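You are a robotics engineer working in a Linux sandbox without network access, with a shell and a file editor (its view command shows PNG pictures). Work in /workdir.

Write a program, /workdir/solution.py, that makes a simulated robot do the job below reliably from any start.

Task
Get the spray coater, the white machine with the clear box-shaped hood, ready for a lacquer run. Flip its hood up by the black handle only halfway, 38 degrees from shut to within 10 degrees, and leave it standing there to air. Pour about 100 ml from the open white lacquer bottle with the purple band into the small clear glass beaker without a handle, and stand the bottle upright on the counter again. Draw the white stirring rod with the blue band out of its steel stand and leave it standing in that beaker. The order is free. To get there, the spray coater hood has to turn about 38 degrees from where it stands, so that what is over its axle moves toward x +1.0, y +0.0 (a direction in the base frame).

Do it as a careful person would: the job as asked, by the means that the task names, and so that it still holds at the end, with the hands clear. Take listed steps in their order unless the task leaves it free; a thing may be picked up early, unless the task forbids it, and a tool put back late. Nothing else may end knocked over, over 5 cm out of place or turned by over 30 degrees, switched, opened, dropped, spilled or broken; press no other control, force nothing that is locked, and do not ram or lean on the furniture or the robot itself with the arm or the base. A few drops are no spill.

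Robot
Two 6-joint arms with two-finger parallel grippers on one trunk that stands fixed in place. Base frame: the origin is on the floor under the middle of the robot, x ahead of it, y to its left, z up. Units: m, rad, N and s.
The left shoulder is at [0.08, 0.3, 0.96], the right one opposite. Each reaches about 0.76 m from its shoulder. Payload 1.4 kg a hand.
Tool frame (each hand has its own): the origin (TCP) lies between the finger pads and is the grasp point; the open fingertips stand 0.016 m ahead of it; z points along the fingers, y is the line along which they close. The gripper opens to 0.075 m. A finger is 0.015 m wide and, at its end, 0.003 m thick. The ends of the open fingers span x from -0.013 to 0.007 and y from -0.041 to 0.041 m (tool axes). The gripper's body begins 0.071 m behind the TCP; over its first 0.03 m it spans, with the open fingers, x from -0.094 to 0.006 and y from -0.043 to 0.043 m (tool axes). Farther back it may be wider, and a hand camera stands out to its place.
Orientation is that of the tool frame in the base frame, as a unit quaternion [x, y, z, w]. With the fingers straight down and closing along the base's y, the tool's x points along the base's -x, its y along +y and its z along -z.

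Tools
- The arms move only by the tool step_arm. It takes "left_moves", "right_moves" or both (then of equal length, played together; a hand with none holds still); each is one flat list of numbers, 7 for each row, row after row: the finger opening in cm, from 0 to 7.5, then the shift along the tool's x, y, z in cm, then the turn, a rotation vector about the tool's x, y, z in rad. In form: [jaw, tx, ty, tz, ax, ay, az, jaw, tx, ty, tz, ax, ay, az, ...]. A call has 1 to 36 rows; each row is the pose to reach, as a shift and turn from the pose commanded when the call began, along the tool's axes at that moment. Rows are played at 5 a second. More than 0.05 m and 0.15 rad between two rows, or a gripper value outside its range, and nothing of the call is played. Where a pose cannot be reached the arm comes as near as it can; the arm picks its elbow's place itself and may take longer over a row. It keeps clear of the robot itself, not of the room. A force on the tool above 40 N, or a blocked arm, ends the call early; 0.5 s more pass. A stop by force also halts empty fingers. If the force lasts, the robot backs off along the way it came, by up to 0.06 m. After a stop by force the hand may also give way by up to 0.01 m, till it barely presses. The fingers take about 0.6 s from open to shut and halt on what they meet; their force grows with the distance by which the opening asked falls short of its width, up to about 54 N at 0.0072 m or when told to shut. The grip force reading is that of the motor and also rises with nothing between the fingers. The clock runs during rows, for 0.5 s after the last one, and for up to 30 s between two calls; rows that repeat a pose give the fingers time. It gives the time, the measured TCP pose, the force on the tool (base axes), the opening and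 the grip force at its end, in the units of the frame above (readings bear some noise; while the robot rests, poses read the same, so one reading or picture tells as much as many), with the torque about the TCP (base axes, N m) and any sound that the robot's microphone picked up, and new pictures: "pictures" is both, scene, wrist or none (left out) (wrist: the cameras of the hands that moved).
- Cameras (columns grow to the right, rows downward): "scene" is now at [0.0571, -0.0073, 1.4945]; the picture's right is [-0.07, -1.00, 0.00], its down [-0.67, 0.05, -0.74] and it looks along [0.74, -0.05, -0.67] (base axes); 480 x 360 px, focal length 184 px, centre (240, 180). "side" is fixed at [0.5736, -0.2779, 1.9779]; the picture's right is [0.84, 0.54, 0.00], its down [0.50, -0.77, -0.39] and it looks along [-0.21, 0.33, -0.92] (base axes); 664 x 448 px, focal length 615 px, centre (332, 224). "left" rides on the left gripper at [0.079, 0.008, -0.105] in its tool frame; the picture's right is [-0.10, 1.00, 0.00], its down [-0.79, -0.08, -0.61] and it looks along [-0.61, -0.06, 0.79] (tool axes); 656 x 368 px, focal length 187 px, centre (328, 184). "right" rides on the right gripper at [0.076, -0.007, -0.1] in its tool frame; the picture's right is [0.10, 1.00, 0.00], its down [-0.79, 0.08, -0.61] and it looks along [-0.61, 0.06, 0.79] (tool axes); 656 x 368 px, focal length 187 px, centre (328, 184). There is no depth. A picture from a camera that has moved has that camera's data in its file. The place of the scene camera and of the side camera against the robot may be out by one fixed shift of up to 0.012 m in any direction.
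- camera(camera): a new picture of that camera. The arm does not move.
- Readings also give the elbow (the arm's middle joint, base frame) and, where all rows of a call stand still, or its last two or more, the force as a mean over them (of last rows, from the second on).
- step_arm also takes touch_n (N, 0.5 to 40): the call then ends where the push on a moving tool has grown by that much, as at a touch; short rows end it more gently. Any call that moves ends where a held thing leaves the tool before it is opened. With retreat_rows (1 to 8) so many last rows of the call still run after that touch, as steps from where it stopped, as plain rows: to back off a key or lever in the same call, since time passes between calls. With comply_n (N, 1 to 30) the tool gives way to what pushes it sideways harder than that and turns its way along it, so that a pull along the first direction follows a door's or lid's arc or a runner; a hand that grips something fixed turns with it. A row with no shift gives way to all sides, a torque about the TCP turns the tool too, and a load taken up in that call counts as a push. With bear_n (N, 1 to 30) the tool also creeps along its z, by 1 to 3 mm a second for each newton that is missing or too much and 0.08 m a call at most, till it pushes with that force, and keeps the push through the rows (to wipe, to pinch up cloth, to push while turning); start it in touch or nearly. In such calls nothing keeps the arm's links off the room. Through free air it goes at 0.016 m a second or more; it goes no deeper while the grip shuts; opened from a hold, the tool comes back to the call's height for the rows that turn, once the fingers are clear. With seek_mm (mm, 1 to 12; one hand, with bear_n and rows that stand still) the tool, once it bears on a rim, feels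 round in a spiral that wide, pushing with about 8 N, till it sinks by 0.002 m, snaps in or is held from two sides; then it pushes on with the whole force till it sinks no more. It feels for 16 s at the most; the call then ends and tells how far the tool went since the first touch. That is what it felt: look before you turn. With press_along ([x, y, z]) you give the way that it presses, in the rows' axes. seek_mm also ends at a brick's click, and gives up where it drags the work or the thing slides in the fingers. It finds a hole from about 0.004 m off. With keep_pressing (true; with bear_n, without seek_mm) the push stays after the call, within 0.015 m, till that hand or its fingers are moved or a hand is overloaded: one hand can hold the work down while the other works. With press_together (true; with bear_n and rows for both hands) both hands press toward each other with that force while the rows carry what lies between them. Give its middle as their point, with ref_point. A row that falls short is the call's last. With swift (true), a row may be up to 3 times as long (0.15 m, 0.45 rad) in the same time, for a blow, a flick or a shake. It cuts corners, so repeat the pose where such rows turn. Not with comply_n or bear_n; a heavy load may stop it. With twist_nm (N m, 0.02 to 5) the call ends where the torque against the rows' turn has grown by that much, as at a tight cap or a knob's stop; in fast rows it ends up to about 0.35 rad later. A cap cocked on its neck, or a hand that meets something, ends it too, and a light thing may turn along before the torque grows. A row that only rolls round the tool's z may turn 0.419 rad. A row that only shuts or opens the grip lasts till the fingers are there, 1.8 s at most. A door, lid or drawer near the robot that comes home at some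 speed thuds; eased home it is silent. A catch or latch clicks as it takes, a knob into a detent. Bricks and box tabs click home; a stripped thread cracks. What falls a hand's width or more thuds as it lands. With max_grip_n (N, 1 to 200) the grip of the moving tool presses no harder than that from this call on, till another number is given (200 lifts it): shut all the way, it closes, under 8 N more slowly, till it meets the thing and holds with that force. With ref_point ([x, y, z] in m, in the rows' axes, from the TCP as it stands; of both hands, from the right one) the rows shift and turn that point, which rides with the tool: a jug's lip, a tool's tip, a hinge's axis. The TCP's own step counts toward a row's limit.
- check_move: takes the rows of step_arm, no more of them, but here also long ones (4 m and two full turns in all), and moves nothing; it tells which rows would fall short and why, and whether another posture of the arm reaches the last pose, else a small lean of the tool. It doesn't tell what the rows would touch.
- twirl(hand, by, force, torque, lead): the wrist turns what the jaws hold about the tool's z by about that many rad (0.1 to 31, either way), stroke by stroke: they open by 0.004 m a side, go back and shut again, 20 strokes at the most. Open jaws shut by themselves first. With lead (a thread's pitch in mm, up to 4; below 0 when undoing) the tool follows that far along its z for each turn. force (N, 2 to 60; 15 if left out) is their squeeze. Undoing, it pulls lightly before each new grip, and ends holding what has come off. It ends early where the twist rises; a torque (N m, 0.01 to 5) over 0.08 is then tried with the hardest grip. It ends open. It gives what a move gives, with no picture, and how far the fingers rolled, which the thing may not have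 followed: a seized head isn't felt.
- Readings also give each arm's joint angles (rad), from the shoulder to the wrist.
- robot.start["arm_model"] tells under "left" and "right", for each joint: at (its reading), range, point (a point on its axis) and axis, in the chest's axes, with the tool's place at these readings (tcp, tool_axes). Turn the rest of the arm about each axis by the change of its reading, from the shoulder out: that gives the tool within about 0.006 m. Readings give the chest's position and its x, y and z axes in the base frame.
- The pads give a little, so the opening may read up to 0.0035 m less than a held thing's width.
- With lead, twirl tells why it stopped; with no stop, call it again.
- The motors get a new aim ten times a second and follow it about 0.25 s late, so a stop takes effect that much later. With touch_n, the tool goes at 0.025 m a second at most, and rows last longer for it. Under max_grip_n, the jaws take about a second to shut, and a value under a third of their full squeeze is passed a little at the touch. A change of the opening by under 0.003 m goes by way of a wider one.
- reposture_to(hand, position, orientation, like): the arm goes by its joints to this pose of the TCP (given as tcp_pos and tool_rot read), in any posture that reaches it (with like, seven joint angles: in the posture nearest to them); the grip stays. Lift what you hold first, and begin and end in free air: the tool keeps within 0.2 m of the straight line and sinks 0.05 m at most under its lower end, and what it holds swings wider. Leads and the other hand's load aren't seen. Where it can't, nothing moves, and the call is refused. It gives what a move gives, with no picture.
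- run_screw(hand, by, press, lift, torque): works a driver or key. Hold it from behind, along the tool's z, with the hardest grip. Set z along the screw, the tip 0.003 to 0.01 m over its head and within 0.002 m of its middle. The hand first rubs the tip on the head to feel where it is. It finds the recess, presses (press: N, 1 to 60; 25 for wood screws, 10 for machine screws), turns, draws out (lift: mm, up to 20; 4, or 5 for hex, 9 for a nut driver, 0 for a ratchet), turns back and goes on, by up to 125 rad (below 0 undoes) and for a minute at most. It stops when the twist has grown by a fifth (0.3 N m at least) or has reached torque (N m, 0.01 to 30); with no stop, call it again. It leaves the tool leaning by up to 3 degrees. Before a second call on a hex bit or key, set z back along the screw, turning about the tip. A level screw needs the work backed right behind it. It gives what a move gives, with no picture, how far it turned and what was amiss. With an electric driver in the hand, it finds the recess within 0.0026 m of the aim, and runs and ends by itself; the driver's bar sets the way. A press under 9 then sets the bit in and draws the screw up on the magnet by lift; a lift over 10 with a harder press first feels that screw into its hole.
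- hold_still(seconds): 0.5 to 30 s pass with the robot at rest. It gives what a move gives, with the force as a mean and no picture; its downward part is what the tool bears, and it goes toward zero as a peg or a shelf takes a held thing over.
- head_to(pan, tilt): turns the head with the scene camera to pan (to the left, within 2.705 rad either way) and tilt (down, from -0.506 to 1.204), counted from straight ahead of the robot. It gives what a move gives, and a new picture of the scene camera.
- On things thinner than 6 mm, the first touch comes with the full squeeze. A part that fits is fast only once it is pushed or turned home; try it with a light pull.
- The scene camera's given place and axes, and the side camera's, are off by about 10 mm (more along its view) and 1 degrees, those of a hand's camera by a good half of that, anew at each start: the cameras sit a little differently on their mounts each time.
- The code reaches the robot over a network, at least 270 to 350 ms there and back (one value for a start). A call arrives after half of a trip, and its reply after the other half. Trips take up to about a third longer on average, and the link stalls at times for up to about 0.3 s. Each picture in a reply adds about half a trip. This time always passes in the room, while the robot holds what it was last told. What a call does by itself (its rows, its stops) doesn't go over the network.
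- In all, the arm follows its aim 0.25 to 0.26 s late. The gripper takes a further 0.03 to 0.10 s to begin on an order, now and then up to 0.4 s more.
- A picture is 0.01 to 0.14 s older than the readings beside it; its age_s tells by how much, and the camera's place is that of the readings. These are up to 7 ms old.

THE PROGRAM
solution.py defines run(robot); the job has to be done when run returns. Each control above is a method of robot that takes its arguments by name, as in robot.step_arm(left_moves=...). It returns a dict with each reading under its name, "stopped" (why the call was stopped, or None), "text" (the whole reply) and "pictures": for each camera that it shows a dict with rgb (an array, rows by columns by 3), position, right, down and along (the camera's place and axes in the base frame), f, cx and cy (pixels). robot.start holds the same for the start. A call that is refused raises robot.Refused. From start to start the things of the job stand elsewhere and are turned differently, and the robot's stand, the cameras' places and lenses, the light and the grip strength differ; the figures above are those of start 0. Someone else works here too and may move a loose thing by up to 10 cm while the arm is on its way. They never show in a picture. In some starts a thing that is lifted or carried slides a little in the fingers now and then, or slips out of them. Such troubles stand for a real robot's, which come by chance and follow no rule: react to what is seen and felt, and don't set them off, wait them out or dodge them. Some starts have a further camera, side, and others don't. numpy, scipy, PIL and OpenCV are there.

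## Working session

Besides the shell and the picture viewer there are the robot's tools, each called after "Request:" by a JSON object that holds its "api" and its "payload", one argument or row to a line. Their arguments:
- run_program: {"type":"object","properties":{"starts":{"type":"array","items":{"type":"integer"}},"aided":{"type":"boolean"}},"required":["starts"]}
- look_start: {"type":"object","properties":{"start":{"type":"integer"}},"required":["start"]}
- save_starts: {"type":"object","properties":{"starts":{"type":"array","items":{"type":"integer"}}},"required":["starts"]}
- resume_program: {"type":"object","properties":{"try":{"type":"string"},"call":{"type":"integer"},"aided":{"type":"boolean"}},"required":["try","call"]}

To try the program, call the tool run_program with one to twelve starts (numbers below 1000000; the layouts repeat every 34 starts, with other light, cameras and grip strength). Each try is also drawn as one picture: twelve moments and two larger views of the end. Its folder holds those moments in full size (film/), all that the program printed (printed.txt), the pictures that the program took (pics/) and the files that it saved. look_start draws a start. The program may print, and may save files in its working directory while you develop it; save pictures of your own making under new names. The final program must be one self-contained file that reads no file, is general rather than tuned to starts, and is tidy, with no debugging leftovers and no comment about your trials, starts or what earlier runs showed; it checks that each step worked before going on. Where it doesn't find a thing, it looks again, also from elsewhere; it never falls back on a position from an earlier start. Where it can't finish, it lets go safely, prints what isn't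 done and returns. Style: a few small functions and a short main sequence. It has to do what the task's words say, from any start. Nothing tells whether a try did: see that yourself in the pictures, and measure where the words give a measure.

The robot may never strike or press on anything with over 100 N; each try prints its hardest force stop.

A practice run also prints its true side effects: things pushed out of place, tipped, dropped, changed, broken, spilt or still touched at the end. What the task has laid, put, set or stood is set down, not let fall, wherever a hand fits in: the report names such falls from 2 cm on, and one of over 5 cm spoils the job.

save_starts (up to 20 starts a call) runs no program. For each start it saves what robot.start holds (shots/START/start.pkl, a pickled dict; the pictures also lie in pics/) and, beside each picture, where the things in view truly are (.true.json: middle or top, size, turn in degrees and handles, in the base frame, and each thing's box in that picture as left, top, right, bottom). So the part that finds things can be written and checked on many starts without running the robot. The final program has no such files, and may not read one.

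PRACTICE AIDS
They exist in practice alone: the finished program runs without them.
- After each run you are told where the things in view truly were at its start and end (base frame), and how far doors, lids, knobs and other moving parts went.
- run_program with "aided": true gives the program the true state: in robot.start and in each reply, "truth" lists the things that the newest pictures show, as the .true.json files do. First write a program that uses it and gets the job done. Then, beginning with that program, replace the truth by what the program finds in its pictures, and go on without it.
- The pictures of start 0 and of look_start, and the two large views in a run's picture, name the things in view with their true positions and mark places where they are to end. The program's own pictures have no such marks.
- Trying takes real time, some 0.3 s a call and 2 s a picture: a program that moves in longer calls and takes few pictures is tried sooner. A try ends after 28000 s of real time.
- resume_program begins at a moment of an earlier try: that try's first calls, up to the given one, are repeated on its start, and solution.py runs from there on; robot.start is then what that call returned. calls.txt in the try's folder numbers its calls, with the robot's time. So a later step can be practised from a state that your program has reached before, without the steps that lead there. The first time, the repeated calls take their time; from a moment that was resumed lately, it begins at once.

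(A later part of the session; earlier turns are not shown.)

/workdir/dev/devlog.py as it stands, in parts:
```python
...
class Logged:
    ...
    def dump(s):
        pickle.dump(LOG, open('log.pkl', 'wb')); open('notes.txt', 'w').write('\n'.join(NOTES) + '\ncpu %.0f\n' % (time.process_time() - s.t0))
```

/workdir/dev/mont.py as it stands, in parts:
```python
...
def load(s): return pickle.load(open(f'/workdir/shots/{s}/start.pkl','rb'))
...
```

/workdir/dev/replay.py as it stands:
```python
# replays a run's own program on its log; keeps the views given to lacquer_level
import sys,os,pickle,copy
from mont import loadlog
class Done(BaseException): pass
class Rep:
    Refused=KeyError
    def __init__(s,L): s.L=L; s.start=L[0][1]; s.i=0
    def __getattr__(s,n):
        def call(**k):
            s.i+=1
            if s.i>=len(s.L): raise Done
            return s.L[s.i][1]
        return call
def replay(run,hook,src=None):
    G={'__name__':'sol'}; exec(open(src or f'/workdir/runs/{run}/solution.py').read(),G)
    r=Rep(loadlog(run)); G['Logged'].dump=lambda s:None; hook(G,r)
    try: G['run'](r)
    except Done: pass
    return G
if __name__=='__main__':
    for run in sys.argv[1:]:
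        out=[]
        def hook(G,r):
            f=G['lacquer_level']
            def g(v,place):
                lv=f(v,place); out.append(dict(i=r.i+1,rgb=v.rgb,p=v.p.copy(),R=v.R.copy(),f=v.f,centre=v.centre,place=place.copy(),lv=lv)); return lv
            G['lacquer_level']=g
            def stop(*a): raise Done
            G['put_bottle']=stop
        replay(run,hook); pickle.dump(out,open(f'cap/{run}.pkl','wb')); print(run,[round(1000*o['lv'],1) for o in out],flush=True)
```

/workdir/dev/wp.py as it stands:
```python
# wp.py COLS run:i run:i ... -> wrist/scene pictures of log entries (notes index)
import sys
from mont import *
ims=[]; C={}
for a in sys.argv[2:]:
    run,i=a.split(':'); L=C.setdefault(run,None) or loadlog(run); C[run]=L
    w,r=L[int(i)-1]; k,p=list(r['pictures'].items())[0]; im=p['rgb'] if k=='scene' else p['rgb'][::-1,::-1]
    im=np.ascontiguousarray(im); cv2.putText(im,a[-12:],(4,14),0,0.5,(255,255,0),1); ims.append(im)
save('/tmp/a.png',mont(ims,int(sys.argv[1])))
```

Request:
{"api": "run_program", "payload": {
  "starts": [520115,22,23,24,25,27],
  "aided": true
}}

```text
start 520115: the program ran to its end; ended at 360 s after 162 calls; force stops 0; side effects: none; picture: runs/025_start520115/film.png
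truly, at the start (base frame, m): spray coater hood middle [0.777, 0.12, 1.112], turned to -0.0 degrees (shut 0.0, open 75.0); lacquer bottle middle [0.49, -0.115, 0.994], turned -135.0 degrees; lab beaker middle [0.512, 0.027, 0.947], turned -16.0 degrees; wash counter top [0.55, -0.05, 0.9], turned -90.0 degrees; stirring rod middle [0.495, 0.299, 1.008], turned -180.0 degrees; stirring rod stand middle [0.495, 0.299, 0.937], turned -180.0 degrees; lid middle [0.57, -0.21, 0.908], turned -180.0 degrees; spray coater power switch middle [0.653, 0.252, 0.946], turned to -7.0 degrees (shut -7.0, open 7.0); spray coater stop button middle [0.654, 0.154, 0.946], slid to -0.0 (shut 0.0, open 0.003); circuit board middle [0.55, -0.65, 0.908], turned -180.0 degrees; potting mould middle [0.55, 0.607, 0.925], turned -90.0 degrees; ultraviolet curing box start button middle [0.764, -0.308, 1.048], slid to -0.0 (shut 0.0, open 0.003); ultraviolet curing box power switch middle [0.763, -0.261, 1.048], turned to -7.0 degrees (shut -7.0, open 7.0); ultraviolet curing box stop button middle [0.764, -0.356, 1.048], slid to -0.0 (shut 0.0, open 0.003); ultraviolet curing box drawer middle [0.799, -0.37, 0.951], slid to 0.0 (shut 0.0, open 0.16); wash cupboard second door middle [0.46, 0.415, 0.493], turned to 0.0 degrees (shut 0.0, open 95.0)
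truly, at the end (base frame, m): spray coater hood middle [0.78, 0.12, 1.232], turned to 37.9 degrees (shut 0.0, open 75.0); lacquer bottle middle [0.485, -0.116, 0.994], turned -125.0 degrees; lab beaker middle [0.512, 0.027, 0.947], turned -16.0 degrees; wash counter top [0.55, -0.05, 0.9], turned -90.0 degrees; stirring rod middle [0.488, 0.034, 0.99], turned -179.0 degrees; stirring rod stand middle [0.495, 0.3, 0.937], turned 180.0 degrees; potting mould middle [0.55, 0.607, 0.925], turned -90.0 degrees; lid middle [0.57, -0.21, 0.908], turned -180.0 degrees; circuit board middle [0.55, -0.65, 0.908], turned -180.0 degrees; spray coater power switch middle [0.653, 0.252, 0.946], turned to -7.0 degrees (shut -7.0, open 7.0)
truly, parts that move: spray coater hood turns from 0 (shut) to 75 (open) degrees: -0 at the start, -0 to 38 on the way, 37.9 at the end; spray coater power switch turns from -7 (shut) to 7 (open) degrees: -7 at the start, -7 to -7 on the way, -7 at the end; spray coater stop button slides from 0 (shut) to 3 (open) mm: -0 at the start, -0 to -0 on the way, -0 at the end; ultraviolet curing box start button slides from 0 (shut) to 3 (open) mm: -0 at the start, -0 to -0 on the way, -0 at the end; ultraviolet curing box power switch turns from -7 (shut) to 7 (open) degrees: -7 at the start, -7 to -7 on the way, -7 at the end; ultraviolet curing box stop button slides from 0 (shut) to 3 (open) mm: -0 at the start, -0 to -0 on the way, -0 at the end; ultraviolet curing box drawer slides from 0 (shut) to 160 (open) mm: 0 at the start, 0 to 0 on the way, 0 at the end; wash cupboard second door turns from 0 (shut) to 95 (open) degrees: 0 at the start, 0 to 0 on the way, 0 at the end
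mislead take bottle [ 48. -37.   0.]
Trying again, as the bottle has been moved.
mislead pour [ 38. -51.   0.]
Trying again, as the beaker has been moved.
Trying again, as the beaker is no longer where it was.
mislead take rod [51. 11.  0.]
Trying again, as the rod has been moved.
mislead dip [ 55. -36.   0.]
Trying again, as the beaker is no longer where it was.

start 22: the program ran to its end; ended at 298 s after 134 calls; force stops 0; side effects: none; picture: runs/025_start22/film.png
truly, at the start (base frame, m): spray coater hood middle [0.727, 0.07, 1.112], turned to -0.0 degrees (shut 0.0, open 75.0); lacquer bottle middle [0.447, -0.055, 0.994], turned 131.0 degrees; lab beaker middle [0.46, 0.116, 0.947], turned -111.0 degrees; wash counter top [0.5, -0.1, 0.9], turned -90.0 degrees; stirring rod middle [0.445, 0.259, 1.008], turned -180.0 degrees; stirring rod stand middle [0.445, 0.259, 0.937], turned -180.0 degrees; lid middle [0.52, -0.26, 0.908], turned -180.0 degrees; spray coater power switch middle [0.603, 0.202, 0.946], turned to -7.0 degrees (shut -7.0, open 7.0); potting mould middle [0.5, 0.567, 0.925], turned -90.0 degrees; spray coater start button middle [0.604, 0.154, 0.946], slid to -0.0 (shut 0.0, open 0.003); spray coater stop button middle [0.604, 0.104, 0.946], slid to -0.0 (shut 0.0, open 0.003); wash cupboard second door middle [0.41, 0.365, 0.493], turned to 0.0 degrees (shut 0.0, open 95.0); vacuum chamber pump switch middle [0.633, 0.552, 0.943], turned to -7.0 degrees (shut -7.0, open 7.0); ultraviolet curing box power switch middle [0.713, -0.311, 1.048], turned to -7.0 degrees (shut -7.0, open 7.0); wash cupboard third door middle [0.41, -0.125, 0.493], turned to 0.0 degrees (shut 0.0, open 95.0); ultraviolet curing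 box start button middle [0.714, -0.358, 1.048], slid to -0.0 (shut 0.0, open 0.003)
truly, at the end (base frame, m): spray coater hood middle [0.727, 0.07, 1.223], turned to 35.1 degrees (shut 0.0, open 75.0); lacquer bottle middle [0.455, -0.044, 0.994], turned 125.0 degrees; lab beaker middle [0.476, 0.088, 0.947], turned -84.0 degrees; wash counter top [0.5, -0.1, 0.9], turned -90.0 degrees; stirring rod middle [0.451, 0.083, 0.991], turned -171.0 degrees; stirring rod stand middle [0.445, 0.259, 0.937], turned -180.0 degrees; potting mould middle [0.5, 0.567, 0.925], turned -90.0 degrees; lid middle [0.52, -0.26, 0.908], turned -180.0 degrees; spray coater power switch middle [0.603, 0.202, 0.946], turned to -7.0 degrees (shut -7.0, open 7.0); circuit board middle [0.5, -0.7, 0.908], turned -180.0 degrees; vacuum chamber pump switch middle [0.633, 0.552, 0.943], turned to -7.0 degrees (shut -7.0, open 7.0); measuring jug middle [0.5, 0.727, 0.972], turned -90.0 degrees; spray coater start button middle [0.604, 0.154, 0.946], slid to -0.0 (shut 0.0, open 0.003)
truly, parts that move: spray coater hood turns from 0 (shut) to 75 (open) degrees: -0 at the start, -0 to 35.2 on the way, 35.1 at the end; spray coater power switch turns from -7 (shut) to 7 (open) degrees: -7 at the start, -7 to -7 on the way, -7 at the end; spray coater start button slides from 0 (shut) to 3 (open) mm: -0 at the start, -0 to -0 on the way, -0 at the end; spray coater stop button slides from 0 (shut) to 3 (open) mm: -0 at the start, -0 to -0 on the way, -0 at the end; wash cupboard second door turns from 0 (shut) to 95 (open) degrees: 0 at the start, 0 to 0 on the way, 0 at the end; vacuum chamber pump switch turns from -7 (shut) to 7 (open) degrees: -7 at the start, -7 to -7 on the way,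 -7 at the end; ultraviolet curing box power switch turns from -7 (shut) to 7 (open) degrees: -7 at the start, -7 to -7 on the way, -7 at the end; wash cupboard third door turns from 0 (shut) to 95 (open) degrees: 0 at the start, 0 to 0 on the way, 0 at the end
mislead take bottle [72. 68.  0.]
Trying again, as the bottle has been moved.
mislead pour [72. 54.  0.]
Trying again, as the beaker is no longer where it was.
mislead take rod [86. 12.  0.]
Trying again, as the rod is no longer where it was.
mislead dip [ 76. -43.   0.]
Trying again, as the beaker is no longer where it was.

start 23: the program ran to its end; ended at 304 s after 135 calls; force stops 0; side effects: none; picture: runs/025_start23/film.png
truly, at the start (base frame, m): spray coater hood middle [0.727, 0.07, 1.112], turned to -0.0 degrees (shut 0.0, open 75.0); lacquer bottle middle [0.528, -0.104, 0.994], turned -99.0 degrees; lab beaker middle [0.504, 0.052, 0.947], turned 140.0 degrees; wash counter top [0.5, -0.1, 0.9], turned -90.0 degrees; stirring rod middle [0.445, 0.17, 1.008], turned -180.0 degrees; stirring rod stand middle [0.445, 0.17, 0.937], turned -180.0 degrees; lid middle [0.52, -0.26, 0.908], turned -180.0 degrees; potting mould middle [0.5, 0.478, 0.925], turned -90.0 degrees; spray coater power switch middle [0.603, 0.202, 0.946], turned to -7.0 degrees (shut -7.0, open 7.0); spray coater start button middle [0.604, 0.154, 0.946], slid to -0.0 (shut 0.0, open 0.003); spray coater stop button middle [0.604, 0.104, 0.946], slid to -0.0 (shut 0.0, open 0.003); measuring jug middle [0.5, 0.638, 0.972], turned -90.0 degrees; wash cupboard second door middle [0.41, 0.365, 0.493], turned to 0.0 degrees (shut 0.0, open 95.0); vacuum chamber pump switch middle [0.633, 0.552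, 0.943], turned to -7.0 degrees (shut -7.0, open 7.0); ultraviolet curing box power switch middle [0.713, -0.311, 1.048], turned to -7.0 degrees (shut -7.0, open 7.0); wash cupboard third door middle [0.41, -0.125, 0.493], turned to 0.0 degrees (shut 0.0, open 95.0)
truly, at the end (base frame, m): spray coater hood middle [0.728, 0.07, 1.226], turned to 36.1 degrees (shut 0.0, open 75.0); lacquer bottle middle [0.526, -0.106, 0.994], turned -98.0 degrees; lab beaker middle [0.504, 0.052, 0.947], turned 140.0 degrees; wash counter top [0.5, -0.1, 0.9], turned -90.0 degrees; stirring rod middle [0.478, 0.056, 0.991], turned 178.0 degrees; potting mould middle [0.5, 0.478, 0.925], turned -90.0 degrees; stirring rod stand middle [0.445, 0.17, 0.937], turned -180.0 degrees; lid middle [0.52, -0.26, 0.908], turned -180.0 degrees; measuring jug middle [0.5, 0.638, 0.972], turned -90.0 degrees; circuit board middle [0.5, -0.7, 0.908], turned -180.0 degrees; spray coater power switch middle [0.603, 0.202, 0.946], turned to -7.0 degrees (shut -7.0, open 7.0); vacuum chamber pump switch middle [0.633, 0.552, 0.943], turned to -7.0 degrees (shut -7.0, open 7.0)
truly, parts that move: spray coater hood turns from 0 (shut) to 75 (open) degrees: -0 at the start, -0 to 36.2 on the way, 36.1 at the end; spray coater power switch turns from -7 (shut) to 7 (open) degrees: -7 at the start, -7 to -7 on the way, -7 at the end; spray coater start button slides from 0 (shut) to 3 (open) mm: -0 at the start, -0 to -0 on the way, -0 at the end; spray coater stop button slides from 0 (shut) to 3 (open) mm: -0 at the start, -0 to -0 on the way, -0 at the end; wash cupboard second door turns from 0 (shut) to 95 (open) degrees: 0 at the start, 0 to 0 on the way, 0 at the end; vacuum chamber pump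 switch turns from -7 (shut) to 7 (open) degrees: -7 at the start, -7 to -7 on the way, -7 at the end; ultraviolet curing box power switch turns from -7 (shut) to 7 (open) degrees: -7 at the start, -7 to -7 on the way, -7 at the end; wash cupboard third door turns from 0 (shut) to 95 (open) degrees: 0 at the start, 0 to 0 on the way, 0 at the end
mislead take bottle [-69.  46.   0.]
Trying again, as the bottle has been moved.
mislead pour [-55. -20.   0.]
Trying again, as the beaker has been moved.
mislead take rod [-14. -48.   0.]
Trying again, as the rod has been moved.
mislead dip [-79.  12.   0.]
Trying again, as the beaker has been moved.

start 24: the program ran to its end; ended at 323 s after 142 calls; force stops 0; side effects: none; picture: runs/025_start24/film.png
truly, at the start (base frame, m): spray coater hood middle [0.727, 0.07, 1.112], turned to -0.0 degrees (shut 0.0, open 75.0); lacquer bottle middle [0.55, -0.129, 0.994], turned -93.0 degrees; lab beaker middle [0.479, 0.015, 0.947], turned -176.0 degrees; wash counter top [0.5, -0.1, 0.9], turned -90.0 degrees; stirring rod middle [0.448, 0.268, 1.008], turned 180.0 degrees; stirring rod stand middle [0.445, 0.266, 0.937], turned -180.0 degrees; lid middle [0.52, -0.26, 0.908], turned -180.0 degrees; spray coater power switch middle [0.603, 0.202, 0.946], turned to -7.0 degrees (shut -7.0, open 7.0); spray coater stop button middle [0.604, 0.104, 0.946], slid to -0.0 (shut 0.0, open 0.003); potting mould middle [0.5, 0.574, 0.925], turned -90.0 degrees; wash cupboard second door middle [0.41, 0.365, 0.493], turned to 0.0 degrees (shut 0.0, open 95.0); ultraviolet curing box power switch middle [0.713, -0.311, 1.048], turned to -7.0 degrees (shut -7.0, open 7.0); wash cupboard third door middle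 [0.41, -0.125, 0.493], turned to 0.0 degrees (shut 0.0, open 95.0); circuit board middle [0.5, -0.7, 0.908], turned -180.0 degrees
truly, at the end (base frame, m): spray coater hood middle [0.73, 0.07, 1.234], turned to 38.7 degrees (shut 0.0, open 75.0); lacquer bottle middle [0.514, -0.13, 0.994], turned -95.0 degrees; lab beaker middle [0.479, 0.015, 0.947], turned -176.0 degrees; wash counter top [0.5, -0.1, 0.9], turned -90.0 degrees; stirring rod middle [0.451, 0.012, 0.992], turned 162.0 degrees; stirring rod stand middle [0.441, 0.265, 0.937], turned 179.0 degrees; potting mould middle [0.5, 0.574, 0.925], turned -90.0 degrees; lid middle [0.52, -0.26, 0.908], turned -180.0 degrees; spray coater power switch middle [0.603, 0.202, 0.946], turned to -7.0 degrees (shut -7.0, open 7.0); circuit board middle [0.5, -0.7, 0.908], turned -180.0 degrees; vacuum chamber pump switch middle [0.633, 0.552, 0.943], turned to -7.0 degrees (shut -7.0, open 7.0)
truly, parts that move: spray coater hood turns from 0 (shut) to 75 (open) degrees: -0 at the start, -0 to 38.8 on the way, 38.7 at the end; spray coater power switch turns from -7 (shut) to 7 (open) degrees: -7 at the start, -7 to -7 on the way, -7 at the end; spray coater stop button slides from 0 (shut) to 3 (open) mm: -0 at the start, -0 to -0 on the way, -0 at the end; wash cupboard second door turns from 0 (shut) to 95 (open) degrees: 0 at the start, 0 to 0 on the way, 0 at the end; ultraviolet curing box power switch turns from -7 (shut) to 7 (open) degrees: -7 at the start, -7 to -7 on the way, -7 at the end; wash cupboard third door turns from 0 (shut) to 95 (open) degrees: 0 at the start, 0 to 0 on the way, 0 at the end; vacuum chamber pump switch turns from -7 (shut) to 7 (open) degrees: -7 at the start, -7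 to -7 on the way, -7 at the end; vacuum chamber power switch turns from -7 (shut) to 7 (open) degrees: -7 at the start, -7 to -7 on the way, -7 at the end
mislead take bottle [-44.  40.   0.]
Trying again, as the bottle has been moved.
mislead pour [-52.  53.   0.]
Trying again, as the beaker has been moved.
mislead take rod [ 44. -57.   0.]
Trying again, as the rod has been moved.
Trying again, as the rod is no longer where it was.
mislead dip [-49. -52.   0.]
Trying again, as the beaker has been moved.

start 25: the program ran to its end; ended at 311 s after 133 calls; force stops 0; side effects: none; picture: runs/025_start25/film.png
truly, at the start (base frame, m): spray coater hood middle [0.727, 0.12, 1.112], turned to -0.0 degrees (shut 0.0, open 75.0); lacquer bottle middle [0.576, -0.114, 0.994], turned -167.0 degrees; lab beaker middle [0.482, 0.105, 0.947], turned -51.0 degrees; wash counter top [0.5, -0.05, 0.9], turned -90.0 degrees; stirring rod middle [0.472, 0.262, 1.008], turned -180.0 degrees; stirring rod stand middle [0.472, 0.262, 0.937], turned -180.0 degrees; lid middle [0.52, -0.21, 0.908], turned -180.0 degrees; spray coater power switch middle [0.603, 0.252, 0.946], turned to -7.0 degrees (shut -7.0, open 7.0); spray coater stop button middle [0.604, 0.154, 0.946], slid to -0.0 (shut 0.0, open 0.003); potting mould middle [0.527, 0.57, 0.925], turned -90.0 degrees; circuit board middle [0.5, -0.65, 0.908], turned -180.0 degrees; wash cupboard second door middle [0.41, 0.415, 0.493], turned to 0.0 degrees (shut 0.0, open 95.0); vacuum chamber pump switch middle [0.633, 0.602, 0.943], turned to -7.0 degrees (shut -7.0, open 7.0)
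truly, at the end (base frame, m): spray coater hood middle [0.727, 0.12, 1.226], turned to 35.9 degrees (shut 0.0, open 75.0); lacquer bottle middle [0.571, -0.116, 0.994], turned -167.0 degrees; lab beaker middle [0.482, 0.105, 0.947], turned -51.0 degrees; wash counter top [0.5, -0.05, 0.9], turned -90.0 degrees; stirring rod middle [0.458, 0.103, 0.992], turned -166.0 degrees; stirring rod stand middle [0.472, 0.262, 0.937], turned -180.0 degrees; potting mould middle [0.527, 0.57, 0.925], turned -90.0 degrees; lid middle [0.52, -0.21, 0.908], turned -180.0 degrees; circuit board middle [0.5, -0.65, 0.908], turned -180.0 degrees; spray coater power switch middle [0.603, 0.252, 0.946], turned to -7.0 degrees (shut -7.0, open 7.0); spray coater start button middle [0.604, 0.204, 0.946], slid to -0.0 (shut 0.0, open 0.003); measuring jug middle [0.527, 0.73, 0.972], turned -90.0 degrees; vacuum chamber pump switch middle [0.633, 0.602, 0.943], turned to -7.0 degrees (shut -7.0, open 7.0)
truly, parts that move: spray coater hood turns from 0 (shut) to 75 (open) degrees: -0 at the start, -0 to 36 on the way, 35.9 at the end; spray coater power switch turns from -7 (shut) to 7 (open) degrees: -7 at the start, -7 to -7 on the way, -7 at the end; spray coater stop button slides from 0 (shut) to 3 (open) mm: -0 at the start, -0 to -0 on the way, -0 at the end; wash cupboard second door turns from 0 (shut) to 95 (open) degrees: 0 at the start, 0 to 0 on the way, 0 at the end; vacuum chamber pump switch turns from -7 (shut) to 7 (open) degrees: -7 at the start, -7 to -7 on the way, -7 at the end; spray coater nozzle slides from 0 (shut) to 140 (open) mm: 0 at the start, 0 to 0 on the way, 0 at the end; spray coater dip tube slides from 0 (shut) to 210 (open) mm: 210 at the start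, 210 to 210 on the way, 210 at the end; vacuum chamber vent valve turns from 0 (shut) to 90 (open) degrees: 0 at the start, 0 to 0 on the way, 0 at the end
mislead take bottle [-64. -22.   0.]
Trying again, as the bottle has been moved.
mislead pour [ 76. -14.   0.]
Trying again, as the beaker has been moved.
mislead take rod [ 0. 67.  0.]
Trying again, as the rod has been moved.
mislead dip [-58. -34.   0.]
Trying again, as the beaker has been moved.

start 27: the program ran to its end; ended at 377 s after 148 calls; force stops 0; side effects: stir rod on the floor; picture: runs/025_start27/film.png
truly, at the start (base frame, m): spray coater hood middle [0.777, 0.12, 1.112], turned to -0.0 degrees (shut 0.0, open 75.0); lacquer bottle middle [0.602, -0.128, 0.994], turned 117.0 degrees; lab beaker middle [0.56, 0.039, 0.947], turned 42.0 degrees; wash counter top [0.55, -0.05, 0.9], turned -90.0 degrees; stirring rod middle [0.495, 0.329, 1.008], turned -180.0 degrees; lid middle [0.57, -0.21, 0.908], turned -180.0 degrees; stirring rod stand middle [0.495, 0.329, 0.937], turned -180.0 degrees; spray coater power switch middle [0.653, 0.252, 0.946], turned to -7.0 degrees (shut -7.0, open 7.0); spray coater start button middle [0.654, 0.204, 0.946], slid to -0.0 (shut 0.0, open 0.003); spray coater stop button middle [0.654, 0.154, 0.946], slid to -0.0 (shut 0.0, open 0.003); circuit board middle [0.55, -0.65, 0.908], turned -180.0 degrees; ultraviolet curing box drawer middle [0.799, -0.37, 0.951], slid to 0.0 (shut 0.0, open 0.16); potting mould middle [0.55, 0.637, 0.925], turned -90.0 degrees; wash cupboard second door middle [0.46, 0.415, 0.493], turned to 0.0 degrees (shut 0.0, open 95.0)
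truly, at the end (base frame, m): spray coater hood middle [0.782, 0.12, 1.238], turned to 39.9 degrees (shut 0.0, open 75.0); lacquer bottle middle [0.6, -0.128, 0.994], turned 129.0 degrees; lab beaker middle [0.56, 0.039, 0.947], turned 42.0 degrees; wash counter top [0.55, -0.05, 0.9], turned -90.0 degrees; stirring rod middle [0.302, 0.29, 0.004], turned 168.0 degrees; stirring rod stand middle [0.495, 0.329, 0.937], turned -180.0 degrees; potting mould middle [0.55, 0.637, 0.925], turned -90.0 degrees; spray coater power switch middle [0.653, 0.252, 0.946], turned to -7.0 degrees (shut -7.0, open 7.0); spray coater start button middle [0.654, 0.204, 0.946], slid to -0.0 (shut 0.0, open 0.003); lid middle [0.57, -0.21, 0.908], turned -180.0 degrees; vacuum chamber pump switch middle [0.683, 0.602, 0.943], turned to -7.0 degrees (shut -7.0, open 7.0); spray coater stop button middle [0.654, 0.154, 0.946], slid to -0.0 (shut 0.0, open 0.003); circuit board middle [0.55, -0.65, 0.908], turned -180.0 degrees
truly, parts that move: spray coater hood turns from 0 (shut) to 75 (open) degrees: -0 at the start, -0 to 40 on the way, 39.9 at the end; spray coater power switch turns from -7 (shut) to 7 (open) degrees: -7 at the start, -7 to -7 on the way, -7 at the end; spray coater start button slides from 0 (shut) to 3 (open) mm: -0 at the start, -0 to -0 on the way, -0 at the end; spray coater stop button slides from 0 (shut) to 3 (open) mm: -0 at the start, -0 to -0 on the way, -0 at the end; ultraviolet curing box drawer slides from 0 (shut) to 160 (open) mm: 0 at the start, 0 to 0 on the way, 0 at the end; wash cupboard second door turns from 0 (shut) to 95 (open) degrees: 0 at the start, 0 to 0 on the way, 0 at the end; spray coater nozzle slides from 0 (shut) to 140 (open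) mm: 0 at the start, 0 to 0 on the way, 0 at the end; vacuum chamber vent valve turns from 0 (shut) to 90 (open) degrees: 0 at the start, 0 to 0 on the way, 0 at the end
mislead take bottle [-49. -14.   0.]
Trying again, as the bottle has been moved.
mislead pour [-74.   8.   0.]
Trying again, as the beaker has been moved.
mislead take rod [46. 48.  0.]
Trying again, as the rod has been moved.
mislead dip [ -4. -57.   0.]
Trying again, as the beaker is no longer where it was.
Trying again, as the beaker is no longer where it was.
Trying again, as the beaker is no longer where it was.
Trying again, as there is no room to lay the rod down.
Trying again, as there is no room to lay the rod down.
Trying again, as there is no room to lay the rod down.
Trying again, as there is no room to lay the rod down.
Trying again, as the rod is no longer where it was.
Not done: stand the stirring rod in the beaker, as the rod is no longer where it was.
```

```bash
cd /workdir/runs; sed -n '/MISLEAD dip/,$p' 025_start27/notes.txt | sed 's/attempt.persist.//' | grep -v -E "coater|plan move|spot hood" | cut -c1-150 | head -60
```

```text
      MISLEAD dip [ -4.2 -56.5   0. ]
      plan put the rod into the beaker [-30, 22, 0.1, 0.05] room 25
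121 t274 stand_rod/persist/dip_rod/dip_rod/travel/move l p[ 485   44 1099] lag[ 3 -4  1] sag[-0.2 -0.9 -0.6] op5.6 
122 t275 stand_rod/persist/dip_rod/dip_rod/look/picture l p[ 485   44 1099] lag[ 3 -4  1] sag[-0.2 -0.9 -0.6] op5.6 
      look left shift [ 20.7   1.5 -10.9] twist [1.1 2.2 1.8]
      find beaker 0.21 [ 20.9  52.9 -15.8]
      TROUBLE the beaker is no longer where it was
123 t283 stand_rod/persist/survey/park/travel/move l p[ 322  405 1091] lag[ 1 -1  1] sag[ 0.2 -0.7 -0.3] op5.6 
      spot bottle 0.39 [ 620.  -135.5  900. ]
      spot beaker 0.48 [594.  38. 900.]
      plan put the rod into the beaker [-30, 12, 0.1, 0.05] room 34
125 t293 stand_rod/persist/dip_rod/dip_rod/travel/move l p[ 508   88 1095] lag[ 0 -1 -4] sag[ 0.1  0.4 -0.3] op5.6 
126 t294 stand_rod/persist/dip_rod/dip_rod/look/picture l p[ 508   88 1094] lag[ 0 -1 -4] sag[ 0.   0.2 -0.3] op5.6 
      look left shift [ 19.1   0.6 -10.5] twist [0.6 2.7 1.7]
      find beaker 0.3 [-16.  -3.   1.]
      TROUBLE the beaker is no longer where it was
127 t302 stand_rod/persist/survey/park/travel/move l p[ 320  408 1089] lag[ 1  1 -2] sag[-0.1 -0.3  0. ] op5.6 
      spot bottle 0.39 [ 620.7 -135.8  900. ]
      spot beaker 0.48 [594.5  38.  900. ]
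      plan put the rod into the beaker [-30, 12, 0.1, 0.05] room 34
129 t311 stand_rod/persist/dip_rod/dip_rod/travel/move l p[ 507   90 1091] lag[ 2 -1 -3] sag[0.1 0.1 0. ] op5.6 
130 t312 stand_rod/persist/dip_rod/dip_rod/look/picture l p[ 507   90 1091] lag[ 2 -1 -2] sag[ 0.1  0.  -0.1] op5.6 
      look left shift [ 17.8  -0.9 -10.5] twist [0.6 2.6 1.6]
      find beaker 0.33 [-18.1  -2.1   2. ]
      TROUBLE the beaker is no longer where it was
131 t319 stand_rod/persist/survey/park/travel/move l p[ 323  408 1087] lag[1 1 1] sag[ 0.2 -0.8 -0. ] op5.6 
      spot bottle 0.39 [ 619.7 -136.2  900. ]
      spot beaker 0.48 [593.7  37.8 900. ]
      plan put the rod into the beaker [-30, 12, 0.1, 0.05] room 34
133 t328 stand_rod/persist/dip_rod/dip_rod/travel/move l p[ 506   90 1097] lag[ 2 -1 -6] sag[ 0.2  0.3 -0.2] op5.6 
134 t329 stand_rod/persist/dip_rod/dip_rod/look/picture l p[ 506   89 1097] lag[ 2  0 -6] sag[ 0.2  0.3 -0.2] op5.6 
      look left shift [17.5  0.  -9.6] twist [0.5 2.7 1.8]
      find beaker 0.29 [-15.5  -5.1   0.4]
      plan lay the rod down [-0.12, np.float64(-0.25), 90] room -248
      TROUBLE there is no room to lay the rod down
135 t337 stand_rod/persist/survey/park/travel/move l p[ 323  411 1083] lag[ 1 -1  0] sag[ 0.3 -0.6  0. ] op5.6 
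      spot bottle 0.4 [ 619.5 -134.   900. ]
      spot beaker 0.49 [594.5  38.5 900. ]
      plan lay the rod down [-0.12, np.float64(-0.2), 90] room -221
      TROUBLE there is no room to lay the rod down
      spot bottle 0.39 [ 619.7 -134.5  900. ]
      spot beaker 0.48 [594.3  38.  900. ]
      plan lay the rod down [-0.12, np.float64(-0.2), 90] room -221
      TROUBLE there is no room to lay the rod down
      spot bottle 0.4 [ 619.5 -134.5  900. ]
      spot beaker 0.49 [594.  38. 900.]
      plan lay the rod down [-0.12, np.float64(-0.2), 90] room -221
      TROUBLE there is no room to lay the rod down
      spot bottle 0.4 [ 619. -134.  900.]
      spot beaker 0.49 [594.  38. 900.]
      spot bottle 0.4 [ 618.7 -133.8  900. ]
      spot beaker 0.48 [594.   38.2 900. ]
      plan reach the rod ['left', -15] room 58
141 t356 stand_rod/take/take/travel/move l p[ 418  349 1127] lag[1 0 1] sag[ 0.   0.2 -0.2] op45.0 heard: thud
142 t357 stand_rod/take/take/look/picture l p[ 418  349 1127] lag[1 0 1] sag[ 0.   0.2 -0.2] op45.0 
      look left shift [15.4 -6.2 -9.7] twist [-1.6  2.7  2. ]
      find rod 0.26 [ 95.8  90.4 -10.9]
      TROUBLE the rod is no longer where it was
143 t361 survey/park/travel/move l p[ 326  417 1091] lag[-1  0  0] sag[-0.1 -0.1 -0.2] op45.0 
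      spot bottle 0.4 [ 620.5 -135.5  900. ]
```

```bash
cd /workdir/runs; grep -E "MISLEAD|TROUBLE|spot beaker|find|take/|pour/(travel|look)" 025_start22/notes.txt | sed 's/attempt.persist.//' | awk '!/pour\/look/ && !/find beaker.*0\. *\]$/' | cut -c1-130 | head -70
```

```text
      spot beaker 0.82 [455.3 114.2 900. ]
      spot beaker 0.81 [455.3 114.2 900. ]
      spot beaker 0.8 [455.5 114.2 900. ]
      spot beaker 0.79 [455.3 114.5 900. ]
      MISLEAD take bottle [71.8 68.   0. ]
 23 t69 pour_lacquer/take/take/travel/move r p[ 393  -11 1023] lag[2 2 1] sag[-0.1 -0.2  0.1] op74.9 
 24 t70 pour_lacquer/take/take/look/picture r p[ 393  -11 1023] lag[2 2 2] sag[-0.1 -0.2  0.1] op74.9 
      find bottle 0.56 [-59.6 -55.5  -2.6]
      TROUBLE the bottle has been moved
      spot beaker 0.79 [455.3 114.2 900. ]
      spot beaker 0.79 [455.5 114.5 900. ]
 28 t85 pour_lacquer/take/take/travel/move r p[ 339  -88 1027] lag[ 0  0 -2] sag[-0.2 -0.1 -0. ] op74.9 
 29 t86 pour_lacquer/take/take/look/picture r p[ 339  -88 1027] lag[ 0  0 -2] sag[-0.2 -0.1 -0. ] op74.9 
      find bottle 0.78 [2.3 4.1 8.8]
 30 t89 pour_lacquer/take/take/move r p[ 399  -62 1003] lag[3 2 4] sag[ 0.1 -0.4  0.1] op74.9 
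 31 t90 pour_lacquer/take/take/look/picture r p[ 399  -62 1003] lag[3 2 4] sag[ 0.1 -0.4  0.1] op74.9 
      find bottle 0.66 [-5.4 -3.4 -3.5]
 32 t94 pour_lacquer/take/take/move r p[450 -45 987] lag[3 1 2] sag[ 0.4 -0.5  0.3] op74.9 
 33 t95 pour_lacquer/take/take/set_jaw r p[450 -45 987] lag[3 1 2] sag[ 0.3 -0.5  0.1] op70.3 
      MISLEAD pour [72.3 53.9  0. ]
 37 t106 pour_lacquer/persist/pour/pour/travel/move r p[ 423  184 1092] lag[ 3  7 49] sag[ 6.1 -5.7  0.9] op70.3 
      find beaker 0.34 [96.2 72.   6. ]
      TROUBLE the beaker is no longer where it was
      spot beaker 0.81 [464.1  99.5 900. ]
 48 t137 pour_lacquer/persist/pour/pour/travel/move r p[ 354  120 1080] lag[ 6 11 34] sag[ 5.8 -4.6  0.6] op69.6 
      find beaker 0.75 [ 4.8  1.9 12.4]
      spot beaker 0.59 [464.5 100.  900. ]
      spot beaker 0.59 [465. 100. 900.]
      MISLEAD take rod [86.4 12.   0. ]
105 t226 stand_rod/take/take/travel/move l p[ 422  272 1127] lag[ 3 -1  1] sag[-0.  -0.6  0.1] op45.2 
106 t227 stand_rod/take/take/look/picture l p[ 422  272 1127] lag[3 0 1] sag[ 0.  -0.6  0.3] op45.2 
      find rod 0.39 [ 93.6 -15.7  -6.2]
      TROUBLE the rod is no longer where it was
      spot beaker 0.59 [464.8  99.8 900. ]
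      spot beaker 0.59 [464.8 100.  900. ]
110 t237 stand_rod/take/take/travel/move l p[ 339  287 1125] lag[ 3 -1  3] sag[ 0.1 -0.5  0. ] op45.2 
111 t238 stand_rod/take/take/look/picture l p[ 339  287 1126] lag[ 3 -1  3] sag[ 0.1 -0.4  0.2] op45.2 
      find rod 0.69 [1.4 0.4 2.2]
112 t242 stand_rod/take/take/move l p[ 397  273 1106] lag[ 3 -1 -2] sag[-0.   0.1  0.3] op45.2 
113 t243 stand_rod/take/take/look/picture l p[ 397  273 1106] lag[ 3 -1 -2] sag[-0.   0.1  0.3] op45.2 
      find rod 0.72 [ 2.  -2.6 -1.9]
114 t246 stand_rod/take/take/move l p[ 451  256 1058] lag[ 2  0 -2] sag[-0.2  0.3  0.1] op45.2 
115 t248 stand_rod/take/take/set_jaw l p[ 451  257 1057] lag[ 2  0 -2] sag[-0.2  0.2  0.2] op5.9 
      MISLEAD dip [ 75.6 -42.6   0. ]
      find beaker 0.23 [72.  70.5 -9.4]
      TROUBLE the beaker is no longer where it was
      spot beaker 0.6 [473.5  87.  900. ]
      find beaker 0.39 [ 0.4  1.7 -0.9]
      spot beaker 0.65 [473.1  86.5 900. ]
```

```bash
cd /workdir/dev; i=$(grep "pour/pour/look/picture" ../runs/025_start22/notes.txt | head -1 | awk '{print $1}'); j=$(grep "dip_rod/look/picture" ../runs/025_start22/notes.txt | head -1 | awk '{print $1}'); python3 wp.py 2 025_start27:122 025_start27:126 025_start22:$i 025_start22:$j; grep -h -A3 "dip_rod/look/picture" ../runs/0{17,18,19,20,21,25}*/notes.txt | grep "find beaker" | awk '{print $3}' | sort | tr '\n' ' '; grep -h "spot beaker" ../runs/025_start27/notes.txt | head -8;  grep -h -E "coater" ../runs/025_start27/notes.txt | tail -22 | awk '{print $2}' | tr '\n' ' '
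```

```text
0.18 0.21 0.23 0.29 0.3 0.33 0.33 0.35 0.36 0.37 0.37 0.39 0.4 0.41 0.41 0.41 0.41 0.43 0.43 0.46 0.46 0.46 0.46 0.47 0.48 0.48 0.49 0.49 0.49 0.5 0.5 0.51 0.52 0.52 0.53 0.56 0.57 0.63 0.65       spot beaker 0.44 [576.7  34.5 900. ]
      spot beaker 0.44 [577.2  34.8 900. ]
      spot beaker 0.44 [576.2  34.  900. ]
      spot beaker 0.43 [577.   34.8 900. ]
      spot beaker 0.45 [576.7  34.2 900. ]
      spot beaker 0.43 [577.2  34.8 900. ]
      spot beaker 0.51 [578.   34.8 900. ]
      spot beaker 0.49 [594.  38. 900.]
0.61 0.62 0.62 0.6 0.59 0.5 0.61 0.5 0.62 0.51 0.62 0.48 0.62 0.61 0.61 0.61 0.61 0.62 0.61 0.61 0.5 0.62 
```

View /tmp/a.png

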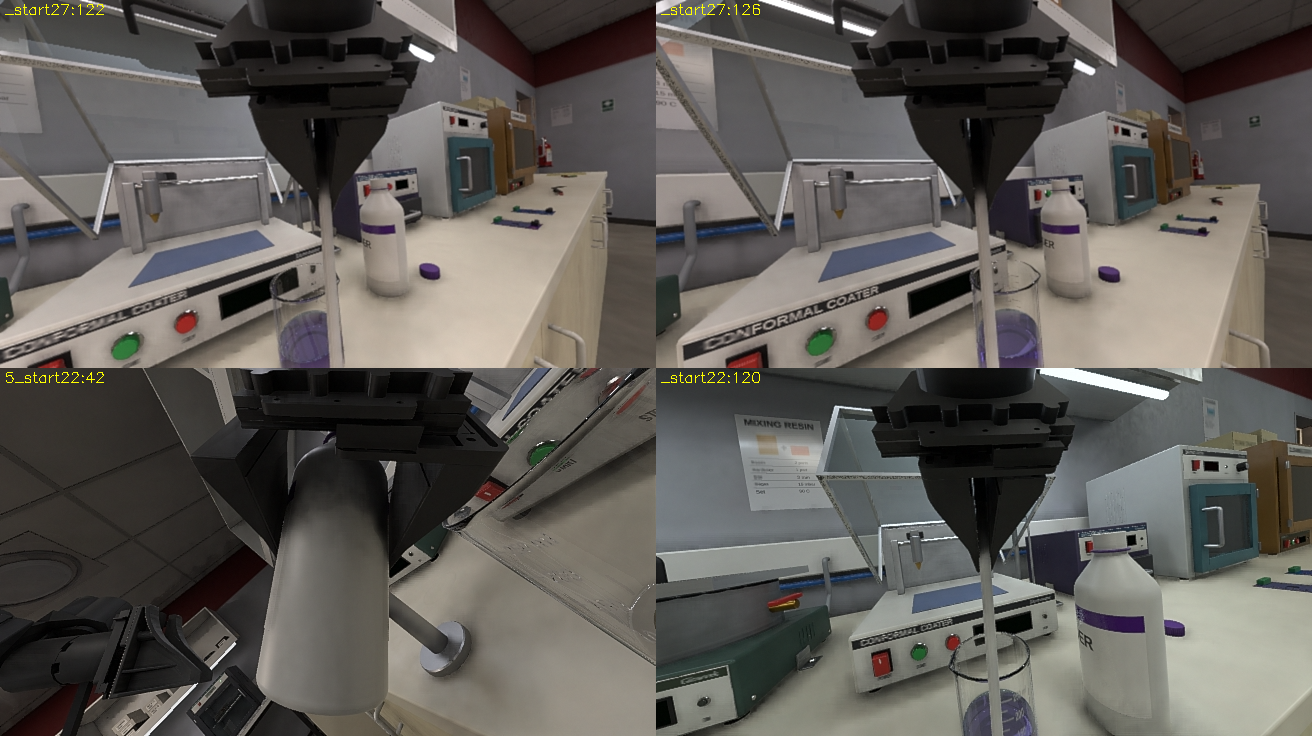

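```bash
cd /workdir/dev; cat cap3.py; cat > cap4.py <<'E'
# captures the head views in which the filled beaker is sought, with the place that the pour had found
import sys,pickle,replay as RP, numpy as np
from multiprocessing import Pool
def job(run):
    out=[]
    def hook(G,r):
        G['print']=lambda *a:None
        sp=G['Bench'].spot; fi=G['Bench'].find; last={}
        def spot(b,v,names):
            seen=sp(b,v,names)
            if b.level>0.01 and 'beaker' in names: out.append(dict(kind='head',i=r.i+1,rgb=v.rgb,p=v.p.copy(),R=v.R.copy(),f=v.f,centre=v.centre,place=last['p'],got=b.places['beaker'].copy(),coater=b.places['coater'].copy(),level=b.level))
            return seen
        def find(b,name,v,*a,**k):
            if name=='beaker' and k: out.append(dict(kind='dip',i=r.i+1,rgb=v.rgb,p=v.p.copy(),R=v.R.copy(),f=v.f,centre=v.centre,place=b.places['beaker'].copy(),coater=b.places['coater'].copy(),level=b.level))
            fi(b,name,v,*a,**k)
        def spot0(b,v,names):
            seen=spot(b,v,names)
            if b.level==0 and 'beaker' in seen: last['p']=b.places['beaker'].copy()
            return seen
        G['Bench'].spot=spot0; G['Bench'].find=find
    try: RP.replay(run,hook)
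    except Exception as e: print(run,'ERR',repr(e))
    pickle.dump(out,open(f'caph/{run}.pkl','wb'))
    return run,[(o['kind'][0],o['i'],(1000*(o['got']-o['place']))[:2].round().astype(int).tolist() if o['kind']=='head' else round(o['f'])) for o in out]
if __name__=='__main__':
    with Pool(int(sys.argv[1])) as P:
        for r in P.imap(job,sys.argv[2:]): print(*r,flush=True)
E
mkdir -p caph; nproc; python3 - <<'E'
import pickle,glob
print(sorted(round(pickle.load(open(f,'rb'))['pictures'][s]['f']) for f in glob.glob('../shots/*/start.pkl') for s in('left',)))
E
python3 - <<'E'
import glob,re,numpy as np
for f in sorted(glob.glob('../runs/0{}*/notes.txt'.format('[12][06-9]'))+glob.glob('../runs/02[15]*/notes.txt')):
    wet=False; dry=None; out=[]
    for l in open(f):
        if re.match(r'\s+tilt .* level [1-9]',l): wet=True
        m=re.match(r'\s+spot beaker ([\d.]+) \[(.*)\]',l)
        if m:
            p=np.array(m[2].split(),float)[:2]
            if not wet: dry=p
            elif dry is not None: out.append((m[1],(p-dry).round().astype(int).tolist()))
    if out: print(f[8:23],out[:2],out[-1])
E
```

```text
# keeps all views given to level()
from replay import *
for run in sys.argv[1:]:
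    out=[]
    def hook(G,r):
        f=G['View'].level; B=[]; init=G['Bench'].__init__
        def i2(s,robot): B.append(s); init(s,robot)
        G['Bench'].__init__=i2
        def g(v,*a):
            o=dict(i=r.i+1,rgb=v.rgb,p=v.p.copy(),R=v.R.copy(),f=v.f,centre=v.centre,hood=B[0].hood,where=r.L[r.i][0],cam=list(r.L[r.i][1]['pictures'])[0]); o['Q']=f(v,*a); out.append(o); return o['Q']
        G['View'].level=g
    replay(run,hook); pickle.dump(out,open(f'capl/{run}.pkl','wb')); print(run,len(out),flush=True)
2
[187, 187, 187, 187, 187, 187, 187, 187, 187, 187, 187, 187, 187, 187, 187, 187, 187, 187, 187, 187, 187, 187, 187, 187, 187, 187, 187, 187, 187, 187, 187, 187, 187, 187, 187, 187, 187, 187, 187, 187]
016_start1/note [('0.56', [1, 0]), ('0.56', [0, 0])] ('0.63', [0, 0])
016_start13/not [('0.53', [1, 0]), ('0.53', [1, 0])] ('0.53', [1, 0])
016_start16/not [('0.51', [2, 0]), ('0.52', [2, 1])] ('0.6', [0, 0])
016_start2/note [('0.62', [2, 0]), ('0.61', [2, 0])] ('0.65', [1, 0])
016_start5/note [('0.5', [4, -2]), ('0.5', [4, -2])] ('0.56', [4, 1])
018_start205/no [('0.63', [0, 0]), ('0.64', [0, 0])] ('0.64', [0, 0])
018_start210/no [('0.51', [0, 0]), ('0.51', [1, 0])] ('0.57', [1, 1])
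018_start211/no [('0.52', [0, 0]), ('0.53', [-1, 0])] ('0.58', [0, 0])
018_start212/no [('0.46', [9, 3]), ('0.47', [1, 0])] ('0.49', [0, 0])
018_start218/no [('0.58', [0, 1]), ('0.58', [0, 1])] ('0.61', [0, 1])
018_start220/no [('0.55', [0, 1]), ('0.55', [0, 0])] ('0.56', [0, 0])
019_start218/no [('0.59', [0, 0]), ('0.58', [0, 0])] ('0.63', [0, 1])
019_start222/no [('0.56', [0, 0]), ('0.57', [0, 0])] ('0.56', [0, 0])
019_start224/no [('0.55', [1, 0]), ('0.55', [1, 0])] ('0.58', [0, 0])
019_start236/no [('0.46', [0, 1]), ('0.46', [0, 1])] ('0.46', [1, 1])
020_start236/no [('0.48', [0, 0]), ('0.47', [0, 0])] ('0.52', [0, 0])
020_start309/no [('0.46', [0, 0]), ('0.45', [1, 0])] ('0.47', [0, 0])
020_start344/no [('0.53', [0, 0]), ('0.53', [1, 0])] ('0.55', [2, 2])
020_start418/no [('0.33', [2, 8]), ('0.34', [3, 10])] ('0.38', [-1, 1])
020_start523/no [('0.58', [1, -1]), ('0.56', [1, -1])] ('0.59', [0, -1])
020_start631/no [('0.53', [0, 0]), ('0.53', [0, 0])] ('0.56', [0, 0])
021_start278821 [('0.52', [2, 0]), ('0.52', [1, 0])] ('0.51', [2, 0])
021_start285949 [('0.32', [0, 0]), ('0.32', [0, 0])] ('0.36', [7, -2])
021_start33675/ [('0.67', [2, 0]), ('0.68', [1, 0])] ('0.69', [2, 0])
021_start400803 [('0.47', [9, 0]), ('0.47', [8, 0])] ('0.47', [10, 1])
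021_start520115 [('0.62', [2, 0]), ('0.62', [2, 0])] ('0.59', [2, 0])
021_start591884 [('0.55', [1, 0]), ('0.55', [1, 0])] ('0.55', [1, 0])
025_start22/not [('0.59', [0, 0]), ('0.59', [1, 0])] ('0.65', [9, -13])
025_start23/not [('0.63', [2, 0]), ('0.64', [2, 0])] ('0.68', [1, 0])
025_start24/not [('0.66', [0, 1]), ('0.66', [1, 0])] ('0.69', [0, 0])
025_start25/not [('0.57', [1, 0]), ('0.56', [1, 0])] ('0.62', [2, 2])
025_start27/not [('0.49', [16, 3]), ('0.49', [16, 3])] ('0.48', [16, 3])
025_start520115 [('0.62', [1, 0]), ('0.61', [1, 0])] ('0.57', [1, 0])
```

```bash
cd /workdir/dev; time timeout 570 python3 cap4.py 2 025_start27 021_start400803 021_start285949 020_start418 018_start212 020_start309 019_start236 016_start5 021_start33675 021_start591884 025_start22 025_start25 2>&1 | cut -c1-260
```

```text
025_start27 [('h', 105, [16, 3]), ('h', 106, [16, 3]), ('h', 110, [16, 3]), ('h', 111, [16, 4]), ('d', 122, 187), ('h', 124, [16, 3]), ('d', 126, 187), ('h', 128, [16, 3]), ('d', 130, 187), ('h', 132, [16, 3]), ('d', 134, 187), ('h', 136, [16, 4]), ('h', 137, 
021_start400803 [('h', 84, [9, 0]), ('h', 85, [8, 0]), ('d', 96, 187), ('h', 107, [10, 1])]
021_start285949 [('h', 84, [9, 9]), ('h', 85, [9, 9]), ('h', 86, [2, 0]), ('d', 97, 187), ('h', 108, [7, -1])]
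020_start418 [('h', 84, [6, 8]), ('h', 85, [6, 8]), ('h', 86, [6, 8]), ('h', 87, [6, 8]), ('h', 90, [0, 1]), ('d', 101, 187), ('h', 112, [-1, 1])]
018_start212 [('h', 73, [9, 3]), ('h', 74, [1, 0]), ('d', 86, 187), ('h', 98, [0, 1])]
020_start309 [('h', 87, [0, 0]), ('h', 88, [1, 0]), ('d', 99, 187), ('h', 110, [0, 0])]
019_start236 [('h', 87, [0, 1]), ('h', 88, [1, 1]), ('h', 100, [1, 1]), ('h', 101, [1, 1]), ('h', 105, [1, 1]), ('h', 106, [0, 1]), ('h', 110, [1, 1]), ('h', 111, [0, 1]), ('h', 115, [1, 1])]
016_start5 []
021_start33675 [('h', 82, [2, 0]), ('h', 83, [1, 0]), ('d', 94, 187), ('h', 105, [2, 0])]
021_start591884 [('h', 86, [1, 0]), ('h', 87, [1, 0]), ('d', 98, 187), ('h', 109, [1, 0])]
025_start22 [('h', 103, [0, 0]), ('h', 104, [1, 0]), ('h', 108, [1, 0]), ('h', 109, [1, 0]), ('d', 120, 187), ('h', 122, [9, -13]), ('d', 124, 187), ('h', 135, [9, -13])]
025_start25 [('h', 102, [1, 0]), ('h', 103, [1, 1]), ('h', 107, [1, 0]), ('h', 108, [1, 1]), ('d', 119, 187), ('h', 121, [2, 1]), ('d', 123, 187), ('h', 134, [2, 2])]
016_start5 ERR AttributeError("type object 'Bench' has no attribute 'find'")
real	4m10.025s
user	8m1.819s
sys	0m1.968s
```

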